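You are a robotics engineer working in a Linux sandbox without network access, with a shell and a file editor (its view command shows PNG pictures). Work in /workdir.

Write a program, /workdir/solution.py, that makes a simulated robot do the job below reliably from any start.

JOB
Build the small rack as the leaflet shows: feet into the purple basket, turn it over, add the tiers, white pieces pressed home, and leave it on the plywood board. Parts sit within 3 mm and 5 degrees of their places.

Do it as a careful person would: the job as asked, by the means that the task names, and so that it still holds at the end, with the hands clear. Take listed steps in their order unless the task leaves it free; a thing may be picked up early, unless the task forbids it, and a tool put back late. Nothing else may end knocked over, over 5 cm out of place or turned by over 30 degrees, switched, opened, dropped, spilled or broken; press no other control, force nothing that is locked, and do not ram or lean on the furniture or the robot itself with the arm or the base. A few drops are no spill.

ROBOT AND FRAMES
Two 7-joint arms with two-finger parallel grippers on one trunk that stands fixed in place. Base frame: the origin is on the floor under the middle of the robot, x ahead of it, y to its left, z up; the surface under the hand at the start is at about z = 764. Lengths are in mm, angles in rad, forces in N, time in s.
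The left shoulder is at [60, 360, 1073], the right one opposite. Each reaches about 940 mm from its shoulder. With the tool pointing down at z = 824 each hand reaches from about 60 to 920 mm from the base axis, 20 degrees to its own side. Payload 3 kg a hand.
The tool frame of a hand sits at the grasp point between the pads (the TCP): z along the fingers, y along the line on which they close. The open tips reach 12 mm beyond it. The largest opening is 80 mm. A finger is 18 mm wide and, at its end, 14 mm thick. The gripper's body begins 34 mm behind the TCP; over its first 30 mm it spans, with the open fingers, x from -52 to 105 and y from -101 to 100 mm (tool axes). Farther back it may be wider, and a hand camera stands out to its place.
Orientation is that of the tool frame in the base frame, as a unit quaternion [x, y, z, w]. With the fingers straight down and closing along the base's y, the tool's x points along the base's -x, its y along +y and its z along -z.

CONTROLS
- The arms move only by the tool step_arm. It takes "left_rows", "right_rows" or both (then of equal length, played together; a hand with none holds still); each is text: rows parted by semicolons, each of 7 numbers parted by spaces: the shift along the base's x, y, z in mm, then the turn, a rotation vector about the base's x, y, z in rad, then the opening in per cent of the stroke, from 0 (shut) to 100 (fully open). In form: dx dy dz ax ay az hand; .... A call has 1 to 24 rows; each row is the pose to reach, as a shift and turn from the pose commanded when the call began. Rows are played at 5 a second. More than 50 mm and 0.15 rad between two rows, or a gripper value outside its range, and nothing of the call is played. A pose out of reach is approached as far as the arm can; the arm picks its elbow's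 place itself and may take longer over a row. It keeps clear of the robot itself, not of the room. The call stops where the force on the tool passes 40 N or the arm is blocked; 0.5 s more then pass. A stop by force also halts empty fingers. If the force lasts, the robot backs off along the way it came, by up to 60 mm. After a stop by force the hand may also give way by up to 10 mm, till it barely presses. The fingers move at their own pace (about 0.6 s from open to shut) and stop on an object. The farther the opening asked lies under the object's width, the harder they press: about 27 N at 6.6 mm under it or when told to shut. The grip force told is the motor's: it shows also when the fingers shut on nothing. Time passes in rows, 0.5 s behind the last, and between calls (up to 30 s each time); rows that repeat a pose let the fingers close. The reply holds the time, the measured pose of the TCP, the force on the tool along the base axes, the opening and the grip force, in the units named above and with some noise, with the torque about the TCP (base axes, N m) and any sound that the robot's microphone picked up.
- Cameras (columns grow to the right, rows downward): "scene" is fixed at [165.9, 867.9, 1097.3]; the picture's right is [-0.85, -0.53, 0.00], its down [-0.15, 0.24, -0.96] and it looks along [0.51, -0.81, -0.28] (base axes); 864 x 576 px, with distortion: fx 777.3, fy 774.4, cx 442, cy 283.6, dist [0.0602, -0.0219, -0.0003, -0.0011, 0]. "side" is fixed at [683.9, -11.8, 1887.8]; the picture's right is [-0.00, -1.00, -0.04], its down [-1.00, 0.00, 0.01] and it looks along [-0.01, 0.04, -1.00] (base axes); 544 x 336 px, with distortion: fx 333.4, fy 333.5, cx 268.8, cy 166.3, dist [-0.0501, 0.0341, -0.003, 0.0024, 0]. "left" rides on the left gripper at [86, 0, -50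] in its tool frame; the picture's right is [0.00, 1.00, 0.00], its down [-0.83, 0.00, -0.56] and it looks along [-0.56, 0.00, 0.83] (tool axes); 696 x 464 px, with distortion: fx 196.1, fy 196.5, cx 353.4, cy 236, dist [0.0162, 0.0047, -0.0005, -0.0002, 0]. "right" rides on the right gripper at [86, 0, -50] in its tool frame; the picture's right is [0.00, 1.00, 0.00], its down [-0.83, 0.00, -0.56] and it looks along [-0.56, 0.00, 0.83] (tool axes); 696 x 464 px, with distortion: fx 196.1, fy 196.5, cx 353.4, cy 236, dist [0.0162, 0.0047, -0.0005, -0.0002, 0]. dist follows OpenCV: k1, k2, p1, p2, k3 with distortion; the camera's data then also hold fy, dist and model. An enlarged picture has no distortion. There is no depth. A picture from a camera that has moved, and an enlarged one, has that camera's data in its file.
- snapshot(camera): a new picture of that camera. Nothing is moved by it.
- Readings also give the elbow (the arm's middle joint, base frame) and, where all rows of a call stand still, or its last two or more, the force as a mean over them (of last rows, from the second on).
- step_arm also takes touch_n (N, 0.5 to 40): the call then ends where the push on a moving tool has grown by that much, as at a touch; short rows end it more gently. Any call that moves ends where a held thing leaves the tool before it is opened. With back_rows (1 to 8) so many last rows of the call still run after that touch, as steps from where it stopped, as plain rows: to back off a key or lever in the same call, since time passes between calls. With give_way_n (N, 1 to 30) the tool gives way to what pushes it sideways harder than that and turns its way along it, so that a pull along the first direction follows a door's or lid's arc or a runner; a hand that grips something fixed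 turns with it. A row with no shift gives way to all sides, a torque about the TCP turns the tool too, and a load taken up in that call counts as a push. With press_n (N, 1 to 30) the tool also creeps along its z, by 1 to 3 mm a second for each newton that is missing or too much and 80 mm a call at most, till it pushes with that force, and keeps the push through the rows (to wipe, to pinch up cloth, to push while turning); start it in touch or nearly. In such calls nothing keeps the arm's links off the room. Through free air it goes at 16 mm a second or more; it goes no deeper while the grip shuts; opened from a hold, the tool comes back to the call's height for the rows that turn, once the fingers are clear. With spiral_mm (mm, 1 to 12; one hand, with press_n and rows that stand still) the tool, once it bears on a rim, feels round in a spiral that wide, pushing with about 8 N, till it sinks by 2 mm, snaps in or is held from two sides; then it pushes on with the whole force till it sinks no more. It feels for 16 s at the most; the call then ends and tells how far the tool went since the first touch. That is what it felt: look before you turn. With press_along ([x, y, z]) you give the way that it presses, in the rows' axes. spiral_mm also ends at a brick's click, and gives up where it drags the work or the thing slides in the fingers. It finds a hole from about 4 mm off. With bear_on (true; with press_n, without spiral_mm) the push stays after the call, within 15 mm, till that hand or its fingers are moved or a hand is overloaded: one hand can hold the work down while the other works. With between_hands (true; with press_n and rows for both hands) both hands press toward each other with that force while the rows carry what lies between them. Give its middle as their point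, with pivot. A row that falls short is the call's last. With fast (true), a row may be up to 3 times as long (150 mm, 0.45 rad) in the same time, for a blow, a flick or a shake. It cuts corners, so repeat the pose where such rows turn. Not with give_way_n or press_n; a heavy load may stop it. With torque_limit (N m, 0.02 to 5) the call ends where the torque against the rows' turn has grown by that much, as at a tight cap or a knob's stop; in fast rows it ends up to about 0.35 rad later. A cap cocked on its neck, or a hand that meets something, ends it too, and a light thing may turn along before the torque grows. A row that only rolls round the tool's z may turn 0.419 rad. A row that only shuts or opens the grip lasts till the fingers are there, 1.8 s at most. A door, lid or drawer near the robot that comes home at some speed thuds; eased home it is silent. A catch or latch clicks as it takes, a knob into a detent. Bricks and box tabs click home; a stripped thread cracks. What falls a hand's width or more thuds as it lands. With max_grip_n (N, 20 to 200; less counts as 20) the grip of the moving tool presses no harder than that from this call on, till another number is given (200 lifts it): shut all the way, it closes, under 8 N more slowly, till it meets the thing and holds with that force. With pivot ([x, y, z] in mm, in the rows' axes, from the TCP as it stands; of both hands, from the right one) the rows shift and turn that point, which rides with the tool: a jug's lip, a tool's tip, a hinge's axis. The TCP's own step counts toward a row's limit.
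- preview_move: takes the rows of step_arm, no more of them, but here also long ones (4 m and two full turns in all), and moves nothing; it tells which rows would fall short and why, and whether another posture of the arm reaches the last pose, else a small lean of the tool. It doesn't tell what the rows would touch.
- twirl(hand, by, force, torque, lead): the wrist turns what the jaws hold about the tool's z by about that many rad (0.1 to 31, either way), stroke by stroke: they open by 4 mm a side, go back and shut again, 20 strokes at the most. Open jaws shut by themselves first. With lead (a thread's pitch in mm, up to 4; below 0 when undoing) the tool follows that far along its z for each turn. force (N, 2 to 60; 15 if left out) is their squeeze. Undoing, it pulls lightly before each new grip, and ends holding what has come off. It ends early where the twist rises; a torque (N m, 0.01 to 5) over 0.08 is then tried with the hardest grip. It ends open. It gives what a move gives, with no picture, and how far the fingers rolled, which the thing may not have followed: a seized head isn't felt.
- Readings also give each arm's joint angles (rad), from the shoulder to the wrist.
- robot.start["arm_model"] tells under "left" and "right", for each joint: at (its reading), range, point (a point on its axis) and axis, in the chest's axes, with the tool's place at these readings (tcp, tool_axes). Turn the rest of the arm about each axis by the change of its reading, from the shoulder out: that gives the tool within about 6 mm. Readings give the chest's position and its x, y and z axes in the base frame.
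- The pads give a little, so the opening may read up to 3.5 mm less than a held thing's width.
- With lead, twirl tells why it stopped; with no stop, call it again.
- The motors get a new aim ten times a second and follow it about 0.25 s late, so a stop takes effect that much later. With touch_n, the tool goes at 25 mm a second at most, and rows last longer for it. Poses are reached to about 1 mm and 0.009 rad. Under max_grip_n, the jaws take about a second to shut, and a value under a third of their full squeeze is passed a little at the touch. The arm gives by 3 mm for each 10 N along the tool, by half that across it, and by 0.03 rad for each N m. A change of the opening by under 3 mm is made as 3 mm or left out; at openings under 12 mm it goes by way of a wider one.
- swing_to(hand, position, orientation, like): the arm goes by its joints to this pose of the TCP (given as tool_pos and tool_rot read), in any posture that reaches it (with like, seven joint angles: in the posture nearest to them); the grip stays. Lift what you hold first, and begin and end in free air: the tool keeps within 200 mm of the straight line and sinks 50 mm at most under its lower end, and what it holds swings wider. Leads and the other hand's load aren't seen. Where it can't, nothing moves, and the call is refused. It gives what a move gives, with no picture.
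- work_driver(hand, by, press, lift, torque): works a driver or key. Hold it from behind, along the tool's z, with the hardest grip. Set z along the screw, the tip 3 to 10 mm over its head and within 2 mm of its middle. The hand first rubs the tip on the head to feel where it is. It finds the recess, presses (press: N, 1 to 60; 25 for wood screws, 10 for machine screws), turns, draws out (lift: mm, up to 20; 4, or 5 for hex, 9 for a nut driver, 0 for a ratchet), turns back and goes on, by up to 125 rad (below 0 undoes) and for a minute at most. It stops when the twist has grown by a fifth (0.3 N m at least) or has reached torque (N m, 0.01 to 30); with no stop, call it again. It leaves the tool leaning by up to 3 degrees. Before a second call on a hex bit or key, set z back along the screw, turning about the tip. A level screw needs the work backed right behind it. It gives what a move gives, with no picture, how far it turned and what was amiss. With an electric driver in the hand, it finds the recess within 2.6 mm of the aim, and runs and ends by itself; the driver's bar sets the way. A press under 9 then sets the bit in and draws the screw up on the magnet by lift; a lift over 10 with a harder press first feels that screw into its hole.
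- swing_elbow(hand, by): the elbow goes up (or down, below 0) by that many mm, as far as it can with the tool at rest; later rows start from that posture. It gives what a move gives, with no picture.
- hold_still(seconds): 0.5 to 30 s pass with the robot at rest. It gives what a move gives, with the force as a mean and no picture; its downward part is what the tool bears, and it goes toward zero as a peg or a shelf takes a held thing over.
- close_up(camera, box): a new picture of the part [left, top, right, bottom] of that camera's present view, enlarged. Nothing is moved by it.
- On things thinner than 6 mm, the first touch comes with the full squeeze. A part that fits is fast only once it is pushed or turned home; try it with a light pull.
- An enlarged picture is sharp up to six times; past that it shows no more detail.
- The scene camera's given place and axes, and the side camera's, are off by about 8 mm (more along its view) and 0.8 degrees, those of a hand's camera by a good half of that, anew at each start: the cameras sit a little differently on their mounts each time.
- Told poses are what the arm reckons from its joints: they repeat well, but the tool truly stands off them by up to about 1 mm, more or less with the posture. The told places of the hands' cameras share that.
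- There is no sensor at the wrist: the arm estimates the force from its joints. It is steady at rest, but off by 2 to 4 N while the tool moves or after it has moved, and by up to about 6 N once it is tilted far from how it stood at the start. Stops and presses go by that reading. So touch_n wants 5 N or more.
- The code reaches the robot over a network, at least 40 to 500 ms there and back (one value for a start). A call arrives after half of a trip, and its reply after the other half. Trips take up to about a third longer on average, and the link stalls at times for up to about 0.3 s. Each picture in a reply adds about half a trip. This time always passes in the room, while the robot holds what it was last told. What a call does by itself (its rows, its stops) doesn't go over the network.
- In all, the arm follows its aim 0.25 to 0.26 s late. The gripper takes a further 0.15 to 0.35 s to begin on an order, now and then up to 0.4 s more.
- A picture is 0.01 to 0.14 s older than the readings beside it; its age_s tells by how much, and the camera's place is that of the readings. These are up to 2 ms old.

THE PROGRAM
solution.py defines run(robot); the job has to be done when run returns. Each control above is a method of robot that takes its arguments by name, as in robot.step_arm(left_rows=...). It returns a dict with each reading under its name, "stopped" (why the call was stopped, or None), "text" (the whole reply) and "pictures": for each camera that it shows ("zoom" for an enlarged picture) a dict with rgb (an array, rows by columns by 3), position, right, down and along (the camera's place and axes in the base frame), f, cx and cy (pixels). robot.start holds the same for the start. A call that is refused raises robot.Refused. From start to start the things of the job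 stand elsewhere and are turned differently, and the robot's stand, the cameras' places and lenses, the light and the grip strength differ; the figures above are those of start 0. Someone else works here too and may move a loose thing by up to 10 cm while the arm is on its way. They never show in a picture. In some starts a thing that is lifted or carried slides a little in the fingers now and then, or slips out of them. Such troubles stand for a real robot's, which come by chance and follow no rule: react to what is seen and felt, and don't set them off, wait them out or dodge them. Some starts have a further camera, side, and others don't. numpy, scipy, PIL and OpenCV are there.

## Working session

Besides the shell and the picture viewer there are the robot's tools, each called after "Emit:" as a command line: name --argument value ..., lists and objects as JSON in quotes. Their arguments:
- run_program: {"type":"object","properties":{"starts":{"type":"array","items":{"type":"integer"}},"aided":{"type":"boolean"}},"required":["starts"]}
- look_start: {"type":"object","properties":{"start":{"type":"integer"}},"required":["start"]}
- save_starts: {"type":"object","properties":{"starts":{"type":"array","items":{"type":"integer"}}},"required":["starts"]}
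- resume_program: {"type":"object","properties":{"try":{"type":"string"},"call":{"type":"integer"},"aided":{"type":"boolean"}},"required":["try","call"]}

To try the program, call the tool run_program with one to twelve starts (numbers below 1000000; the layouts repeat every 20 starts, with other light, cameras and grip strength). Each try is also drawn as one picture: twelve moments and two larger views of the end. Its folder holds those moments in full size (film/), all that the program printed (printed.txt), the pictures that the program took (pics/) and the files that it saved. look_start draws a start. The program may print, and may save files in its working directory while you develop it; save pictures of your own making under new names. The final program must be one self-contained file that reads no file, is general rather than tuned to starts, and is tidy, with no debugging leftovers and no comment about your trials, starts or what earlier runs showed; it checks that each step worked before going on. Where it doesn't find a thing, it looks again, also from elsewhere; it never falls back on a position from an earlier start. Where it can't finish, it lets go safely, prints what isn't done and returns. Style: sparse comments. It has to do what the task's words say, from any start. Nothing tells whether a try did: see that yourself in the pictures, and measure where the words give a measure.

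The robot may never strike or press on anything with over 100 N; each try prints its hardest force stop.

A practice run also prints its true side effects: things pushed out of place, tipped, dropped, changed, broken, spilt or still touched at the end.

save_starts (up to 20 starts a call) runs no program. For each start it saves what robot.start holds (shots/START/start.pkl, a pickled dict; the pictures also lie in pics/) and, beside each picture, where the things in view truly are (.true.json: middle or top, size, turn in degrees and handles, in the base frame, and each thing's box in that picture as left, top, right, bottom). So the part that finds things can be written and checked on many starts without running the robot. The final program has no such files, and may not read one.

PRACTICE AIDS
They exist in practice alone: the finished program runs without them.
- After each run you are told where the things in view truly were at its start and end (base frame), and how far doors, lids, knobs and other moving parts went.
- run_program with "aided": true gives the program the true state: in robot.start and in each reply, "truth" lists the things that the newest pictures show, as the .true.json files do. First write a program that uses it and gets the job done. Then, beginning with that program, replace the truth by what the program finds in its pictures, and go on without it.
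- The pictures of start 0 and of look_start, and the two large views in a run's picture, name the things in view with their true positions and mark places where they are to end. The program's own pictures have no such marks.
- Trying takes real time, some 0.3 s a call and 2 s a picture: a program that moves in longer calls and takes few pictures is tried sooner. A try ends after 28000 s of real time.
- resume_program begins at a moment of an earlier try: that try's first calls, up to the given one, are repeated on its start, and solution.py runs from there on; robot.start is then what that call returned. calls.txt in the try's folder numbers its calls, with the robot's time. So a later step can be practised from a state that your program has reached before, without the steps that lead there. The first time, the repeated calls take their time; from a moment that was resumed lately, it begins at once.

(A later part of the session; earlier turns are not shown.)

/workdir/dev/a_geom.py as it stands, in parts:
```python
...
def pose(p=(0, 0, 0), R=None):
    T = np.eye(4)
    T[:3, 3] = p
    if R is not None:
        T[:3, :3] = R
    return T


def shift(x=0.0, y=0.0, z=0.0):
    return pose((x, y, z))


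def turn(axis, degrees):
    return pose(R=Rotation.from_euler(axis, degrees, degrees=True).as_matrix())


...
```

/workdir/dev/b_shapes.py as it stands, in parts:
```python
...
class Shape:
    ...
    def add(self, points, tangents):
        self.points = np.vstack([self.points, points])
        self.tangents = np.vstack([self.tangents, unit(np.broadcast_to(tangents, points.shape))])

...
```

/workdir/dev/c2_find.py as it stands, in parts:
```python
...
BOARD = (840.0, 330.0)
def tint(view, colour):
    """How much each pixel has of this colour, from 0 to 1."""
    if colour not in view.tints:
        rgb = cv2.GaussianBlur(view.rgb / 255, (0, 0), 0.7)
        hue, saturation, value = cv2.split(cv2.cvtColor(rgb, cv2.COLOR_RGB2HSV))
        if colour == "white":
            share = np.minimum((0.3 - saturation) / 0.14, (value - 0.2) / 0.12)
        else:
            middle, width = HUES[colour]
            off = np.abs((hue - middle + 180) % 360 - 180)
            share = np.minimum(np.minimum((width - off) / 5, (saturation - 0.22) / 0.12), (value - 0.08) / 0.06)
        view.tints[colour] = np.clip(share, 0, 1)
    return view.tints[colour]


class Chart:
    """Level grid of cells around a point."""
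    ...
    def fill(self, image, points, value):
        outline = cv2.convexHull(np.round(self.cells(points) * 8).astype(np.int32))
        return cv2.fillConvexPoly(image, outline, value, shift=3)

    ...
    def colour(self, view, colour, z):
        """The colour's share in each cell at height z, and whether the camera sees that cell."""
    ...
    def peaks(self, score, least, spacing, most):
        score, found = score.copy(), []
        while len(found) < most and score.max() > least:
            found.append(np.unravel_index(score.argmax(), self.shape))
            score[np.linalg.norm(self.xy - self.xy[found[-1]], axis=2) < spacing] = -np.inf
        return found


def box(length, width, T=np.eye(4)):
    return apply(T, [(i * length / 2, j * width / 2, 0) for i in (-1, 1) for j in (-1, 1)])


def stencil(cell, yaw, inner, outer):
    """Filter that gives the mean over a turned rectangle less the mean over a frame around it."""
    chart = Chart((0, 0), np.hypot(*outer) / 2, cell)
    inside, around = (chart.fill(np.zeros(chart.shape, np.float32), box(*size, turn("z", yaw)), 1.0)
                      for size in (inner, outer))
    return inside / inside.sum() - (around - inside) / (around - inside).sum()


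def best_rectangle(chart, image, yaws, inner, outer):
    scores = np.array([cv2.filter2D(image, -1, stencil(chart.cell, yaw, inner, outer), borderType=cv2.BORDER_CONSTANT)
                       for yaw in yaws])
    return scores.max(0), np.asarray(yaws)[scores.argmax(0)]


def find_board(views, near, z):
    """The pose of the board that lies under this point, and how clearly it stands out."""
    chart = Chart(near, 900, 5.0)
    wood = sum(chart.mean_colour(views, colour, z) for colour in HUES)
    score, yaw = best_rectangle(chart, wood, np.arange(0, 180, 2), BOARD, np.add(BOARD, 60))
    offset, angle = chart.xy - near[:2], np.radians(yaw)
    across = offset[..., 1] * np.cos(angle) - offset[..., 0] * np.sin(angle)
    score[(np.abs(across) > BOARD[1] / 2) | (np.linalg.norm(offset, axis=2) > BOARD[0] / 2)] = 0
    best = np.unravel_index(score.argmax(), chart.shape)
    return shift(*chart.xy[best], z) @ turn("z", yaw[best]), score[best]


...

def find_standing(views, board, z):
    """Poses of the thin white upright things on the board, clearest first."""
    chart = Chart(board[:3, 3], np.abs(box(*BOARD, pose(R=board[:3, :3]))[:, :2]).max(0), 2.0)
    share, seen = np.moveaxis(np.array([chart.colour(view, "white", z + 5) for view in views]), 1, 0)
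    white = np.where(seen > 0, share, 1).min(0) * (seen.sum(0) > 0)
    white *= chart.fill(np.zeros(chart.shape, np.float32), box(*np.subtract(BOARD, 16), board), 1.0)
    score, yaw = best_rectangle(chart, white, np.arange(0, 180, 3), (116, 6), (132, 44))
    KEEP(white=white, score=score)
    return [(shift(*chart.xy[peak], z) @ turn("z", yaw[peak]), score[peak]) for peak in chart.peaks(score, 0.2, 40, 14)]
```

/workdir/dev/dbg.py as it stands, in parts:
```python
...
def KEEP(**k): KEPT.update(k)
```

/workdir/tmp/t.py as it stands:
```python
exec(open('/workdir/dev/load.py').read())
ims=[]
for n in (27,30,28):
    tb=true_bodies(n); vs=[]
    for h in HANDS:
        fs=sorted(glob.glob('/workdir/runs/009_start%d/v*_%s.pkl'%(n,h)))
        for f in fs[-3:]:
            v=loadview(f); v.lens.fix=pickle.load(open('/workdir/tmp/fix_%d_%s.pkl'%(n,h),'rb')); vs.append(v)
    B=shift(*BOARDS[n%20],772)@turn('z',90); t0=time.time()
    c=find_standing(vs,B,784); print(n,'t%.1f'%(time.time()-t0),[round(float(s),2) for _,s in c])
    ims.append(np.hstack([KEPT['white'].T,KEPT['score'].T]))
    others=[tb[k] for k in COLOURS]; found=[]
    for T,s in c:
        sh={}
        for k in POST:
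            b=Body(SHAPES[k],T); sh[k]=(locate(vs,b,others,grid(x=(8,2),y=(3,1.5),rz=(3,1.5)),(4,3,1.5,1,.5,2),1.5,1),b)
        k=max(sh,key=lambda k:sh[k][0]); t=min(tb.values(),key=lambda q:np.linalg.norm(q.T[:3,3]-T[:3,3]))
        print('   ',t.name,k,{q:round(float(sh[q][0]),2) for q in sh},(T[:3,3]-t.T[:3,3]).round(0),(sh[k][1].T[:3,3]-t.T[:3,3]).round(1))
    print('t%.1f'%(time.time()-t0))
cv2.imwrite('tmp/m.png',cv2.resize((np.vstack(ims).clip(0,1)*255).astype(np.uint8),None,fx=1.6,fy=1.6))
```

View /workdir/tmp/m.png

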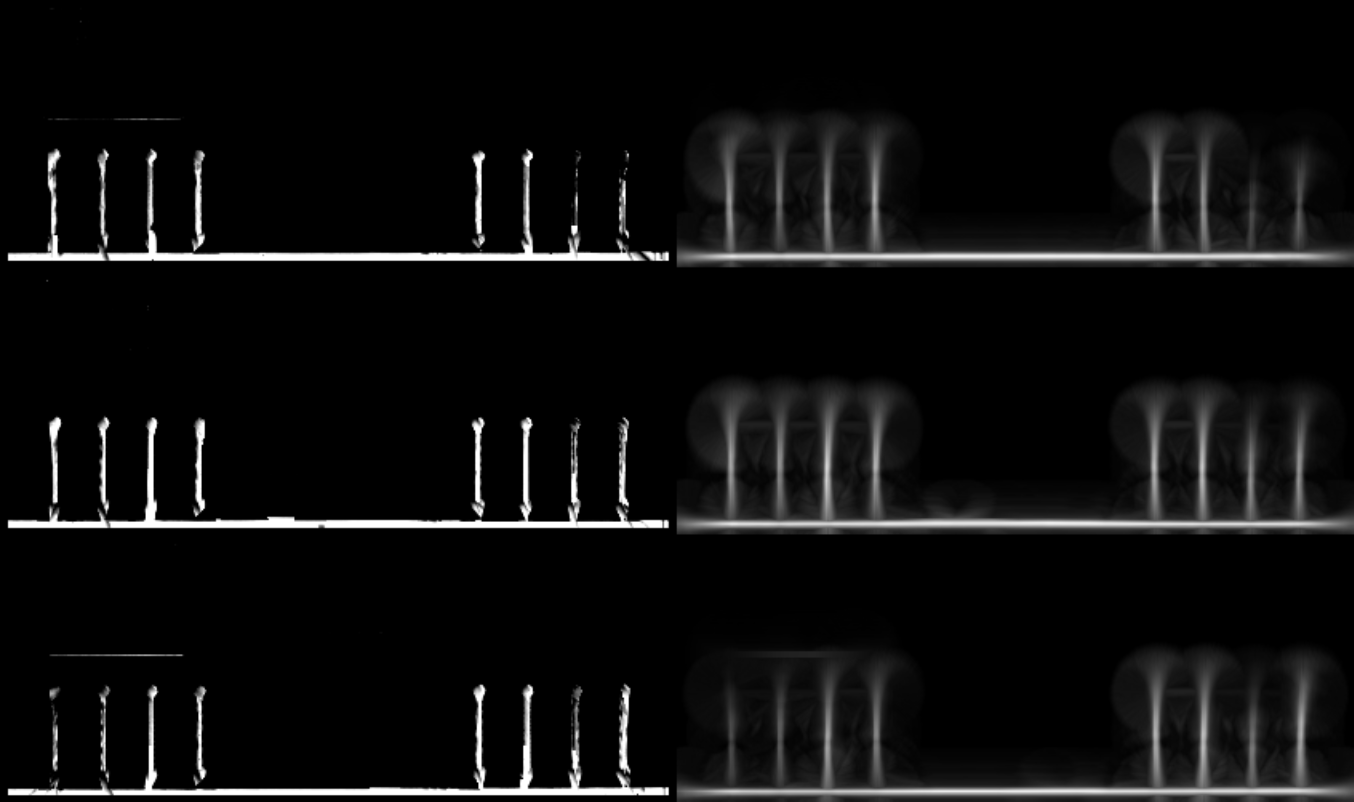

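```bash
cd /workdir; python - <<'E'
p='/workdir/dev/c2_find.py'; s=open(p).read()
a=s.index('def stencil'); b=s.index('def find_board')
s=s[:a]+'''def mean_over(chart, image, size, T):
    """For each cell, the image's mean over a rectangle of this size and this pose about the cell."""
    window = Chart((0, 0), np.abs(box(*size, T)[:, :2]).max(0), chart.cell)
    kernel = window.fill(np.zeros(window.shape, np.float32), box(*size, T), 1.0)
    return cv2.filter2D(image, -1, kernel / kernel.sum(), borderType=cv2.BORDER_CONSTANT)


def best_heading(score_at, yaws):
    scores = np.array([score_at(turn("z", yaw)) for yaw in yaws])
    return scores.max(0), yaws[scores.argmax(0)]


'''+s[b:]
s=s.replace('''    score, yaw = best_rectangle(chart, wood, np.arange(0, 180, 2), BOARD, np.add(BOARD, 60))
''','''    framed = np.add(BOARD, 60)
    gain = framed.prod() / (framed.prod() - np.prod(BOARD))
    score, yaw = best_heading(lambda T: gain * (mean_over(chart, wood, BOARD, T) - mean_over(chart, wood, framed, T)),
                              np.arange(0, 180, 2))
''')
a=s.index('def find_standing')
s=s[:a]+'''def find_standing(views, board, z):
    """Poses of the thin white upright things on the board, clearest first."""
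    chart = Chart(board[:3, 3], np.abs(box(*BOARD, pose(R=board[:3, :3]))[:, :2]).max(0) + 30, 2.0)
    share, seen = np.moveaxis(np.array([chart.colour(view, "white", z + 5) for view in views]), 1, 0)
    white = (np.where(seen > 0, share, 1).min(0) + share.sum(0) / np.maximum(seen.sum(0), 1)) / 2 * seen.max(0)

    def ridge(T):
        flanks = [mean_over(chart, white, (100, 12), T @ shift(y=y)) for y in (-16, 16)]
        return mean_over(chart, white, (116, 5), T) - np.maximum(*flanks)

    score, yaw = best_heading(ridge, np.arange(0, 180, 3))
    score *= chart.fill(np.zeros(chart.shape, np.float32), box(*np.subtract(BOARD, 30), board), 1.0)
    KEEP(white=white, score=score)
    return [(shift(*chart.xy[peak], z) @ turn("z", yaw[peak]), score[peak]) for peak in chart.peaks(score, 0.15, 45, 14)]
'''
s=s.replace("(0.3 - saturation) / 0.14, (value - 0.2) / 0.12","(0.36 - saturation) / 0.16, (value - 0.16) / 0.1")
open(p,'w').write(s)
E
sed -i "s/^        print('   ',t.name/        if n==27 or k!=t.name or sh[k][0]<.6: print('   ',t.name/" tmp/t.py; python tmp/t.py
```

```text
27 t0.9 [0.87, 0.83, 0.83, 0.8, 0.73, 0.63, 0.58, 0.55, 0.53, 0.52, 0.52, 0.52, 0.51, 0.5]
    handle handle {'foot': 0.43, 'side': 0.41, 'handle': 0.57} [18. -1.  0.] [ 7.2 -0.6  1.4]
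    handle handle {'foot': 0.53, 'side': 0.49, 'handle': 0.93} [2. 1. 0.] [-0.  -0.2 -0.9]
    foot foot {'foot': 0.89, 'side': 0.5, 'handle': 0.58} [2. 1. 0.] [-0.6 -1.  -0.3]
    foot foot {'foot': 0.87, 'side': 0.54, 'handle': 0.59} [2. 1. 0.] [ 0.3 -0.5 -1.5]
    side side {'foot': 0.62, 'side': 0.83, 'handle': 0.6} [ 2. -1.  0.] [-0.8 -1.  -0.2]
    handle foot {'foot': 0.48, 'side': 0.37, 'handle': 0.48} [-28.  -1.   0.] [-20.6  -0.8  -0.4]
    side side {'foot': 0.62, 'side': 0.83, 'handle': 0.59} [-2.  1.  0.] [-0.7 -0.9 -0.1]
    foot foot {'foot': 0.46, 'side': 0.32, 'handle': 0.4} [48. -1.  0.] [39.8 -0.  -0.3]
    handle handle {'foot': 0.32, 'side': 0.3, 'handle': 0.39} [-44.   1.   0.] [-43.1  -0.2  -1.5]
    side side {'foot': 0.53, 'side': 0.6, 'handle': 0.59} [18.  1.  0.] [19.4 -0.4 -1.2]
    side side {'foot': 0.46, 'side': 0.51, 'handle': 0.5} [48. -1.  0.] [40.7  0.4  0.4]
    foot foot {'foot': 0.41, 'side': 0.26, 'handle': 0.37} [-44.   1.   0.] [-35.   -1.5  -0. ]
    foot foot {'foot': 0.42, 'side': 0.29, 'handle': 0.38} [-44.   1.   0.] [-34.7  -0.4  -1.7]
    foot foot {'foot': 0.51, 'side': 0.38, 'handle': 0.45} [48.  1.  0.] [39.3 -0.2 -1.7]
t5.2
30 t0.9 [0.91, 0.91, 0.86, 0.81, 0.74, 0.71, 0.66, 0.65, 0.6, 0.58, 0.57, 0.57, 0.54, 0.52]
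    side handle {'foot': 0.62, 'side': 0.59, 'handle': 0.63} [20. -1.  0.] [10.6 -0.6 -0.6]
    handle handle {'foot': 0.41, 'side': 0.39, 'handle': 0.53} [52. -1.  0.] [42.7 -0.5 -0.2]
    handle handle {'foot': 0.35, 'side': 0.34, 'handle': 0.4} [-40.  -1.   0.] [-41.1  -0.4  -0.9]
    handle handle {'foot': 0.38, 'side': 0.33, 'handle': 0.39} [-42.   1.   0.] [-40.4   0.9  -1. ]
    handle handle {'foot': 0.38, 'side': 0.38, 'handle': 0.39} [50. -1.  0.] [38.8  1.1  2.3]
    foot foot {'foot': 0.44, 'side': 0.33, 'handle': 0.37} [-42.  -1.   0.] [-33.2  -0.5  -0. ]
    foot foot {'foot': 0.45, 'side': 0.31, 'handle': 0.38} [-44.   1.   0.] [-42.   -0.2   0.4]
t5.0
28 t0.9 [0.92, 0.91, 0.83, 0.75, 0.73, 0.67, 0.66, 0.63, 0.62, 0.6, 0.54, 0.51, 0.51, 0.48]
    handle handle {'foot': 0.47, 'side': 0.39, 'handle': 0.59} [18.  1.  0.] [7.7 0.2 0. ]
    handle handle {'foot': 0.43, 'side': 0.4, 'handle': 0.58} [20.  1.  0.] [8.5 0.9 1.4]
    foot foot {'foot': 0.58, 'side': 0.33, 'handle': 0.49} [20.  1.  0.] [ 9.8  0.6 -1.1]
    handle foot {'foot': 0.47, 'side': 0.35, 'handle': 0.47} [-28.   1.   0.] [-19.7   0.6  -0.8]
    handle handle {'foot': 0.44, 'side': 0.37, 'handle': 0.49} [-26.   1.   0.] [-19.    1.    0.6]
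    side foot {'foot': 0.62, 'side': 0.61, 'handle': 0.61} [18.  3.  0.] [ 4.2  0.7 -1.3]
    foot foot {'foot': 0.48, 'side': 0.29, 'handle': 0.42} [-26.   1.   0.] [-19.2   0.7  -1.1]
    side foot {'foot': 0.58, 'side': 0.52, 'handle': 0.53} [20.  1.  0.] [28.6  1.1  0.9]
    handle handle {'foot': 0.36, 'side': 0.35, 'handle': 0.37} [64. -1.  0.] [61.1 -1.1  1.8]
    side handle {'foot': 0.36, 'side': 0.33, 'handle': 0.37} [-38.   3.   0.] [-39.4   4.4  -2.4]
    handle foot {'foot': 0.4, 'side': 0.32, 'handle': 0.35} [66.  1.  0.] [55.9 -0.6  1.7]
    foot foot {'foot': 0.43, 'side': 0.29, 'handle': 0.38} [-42.   1.   0.] [-34.4   0.9   0.5]
t5.1
```

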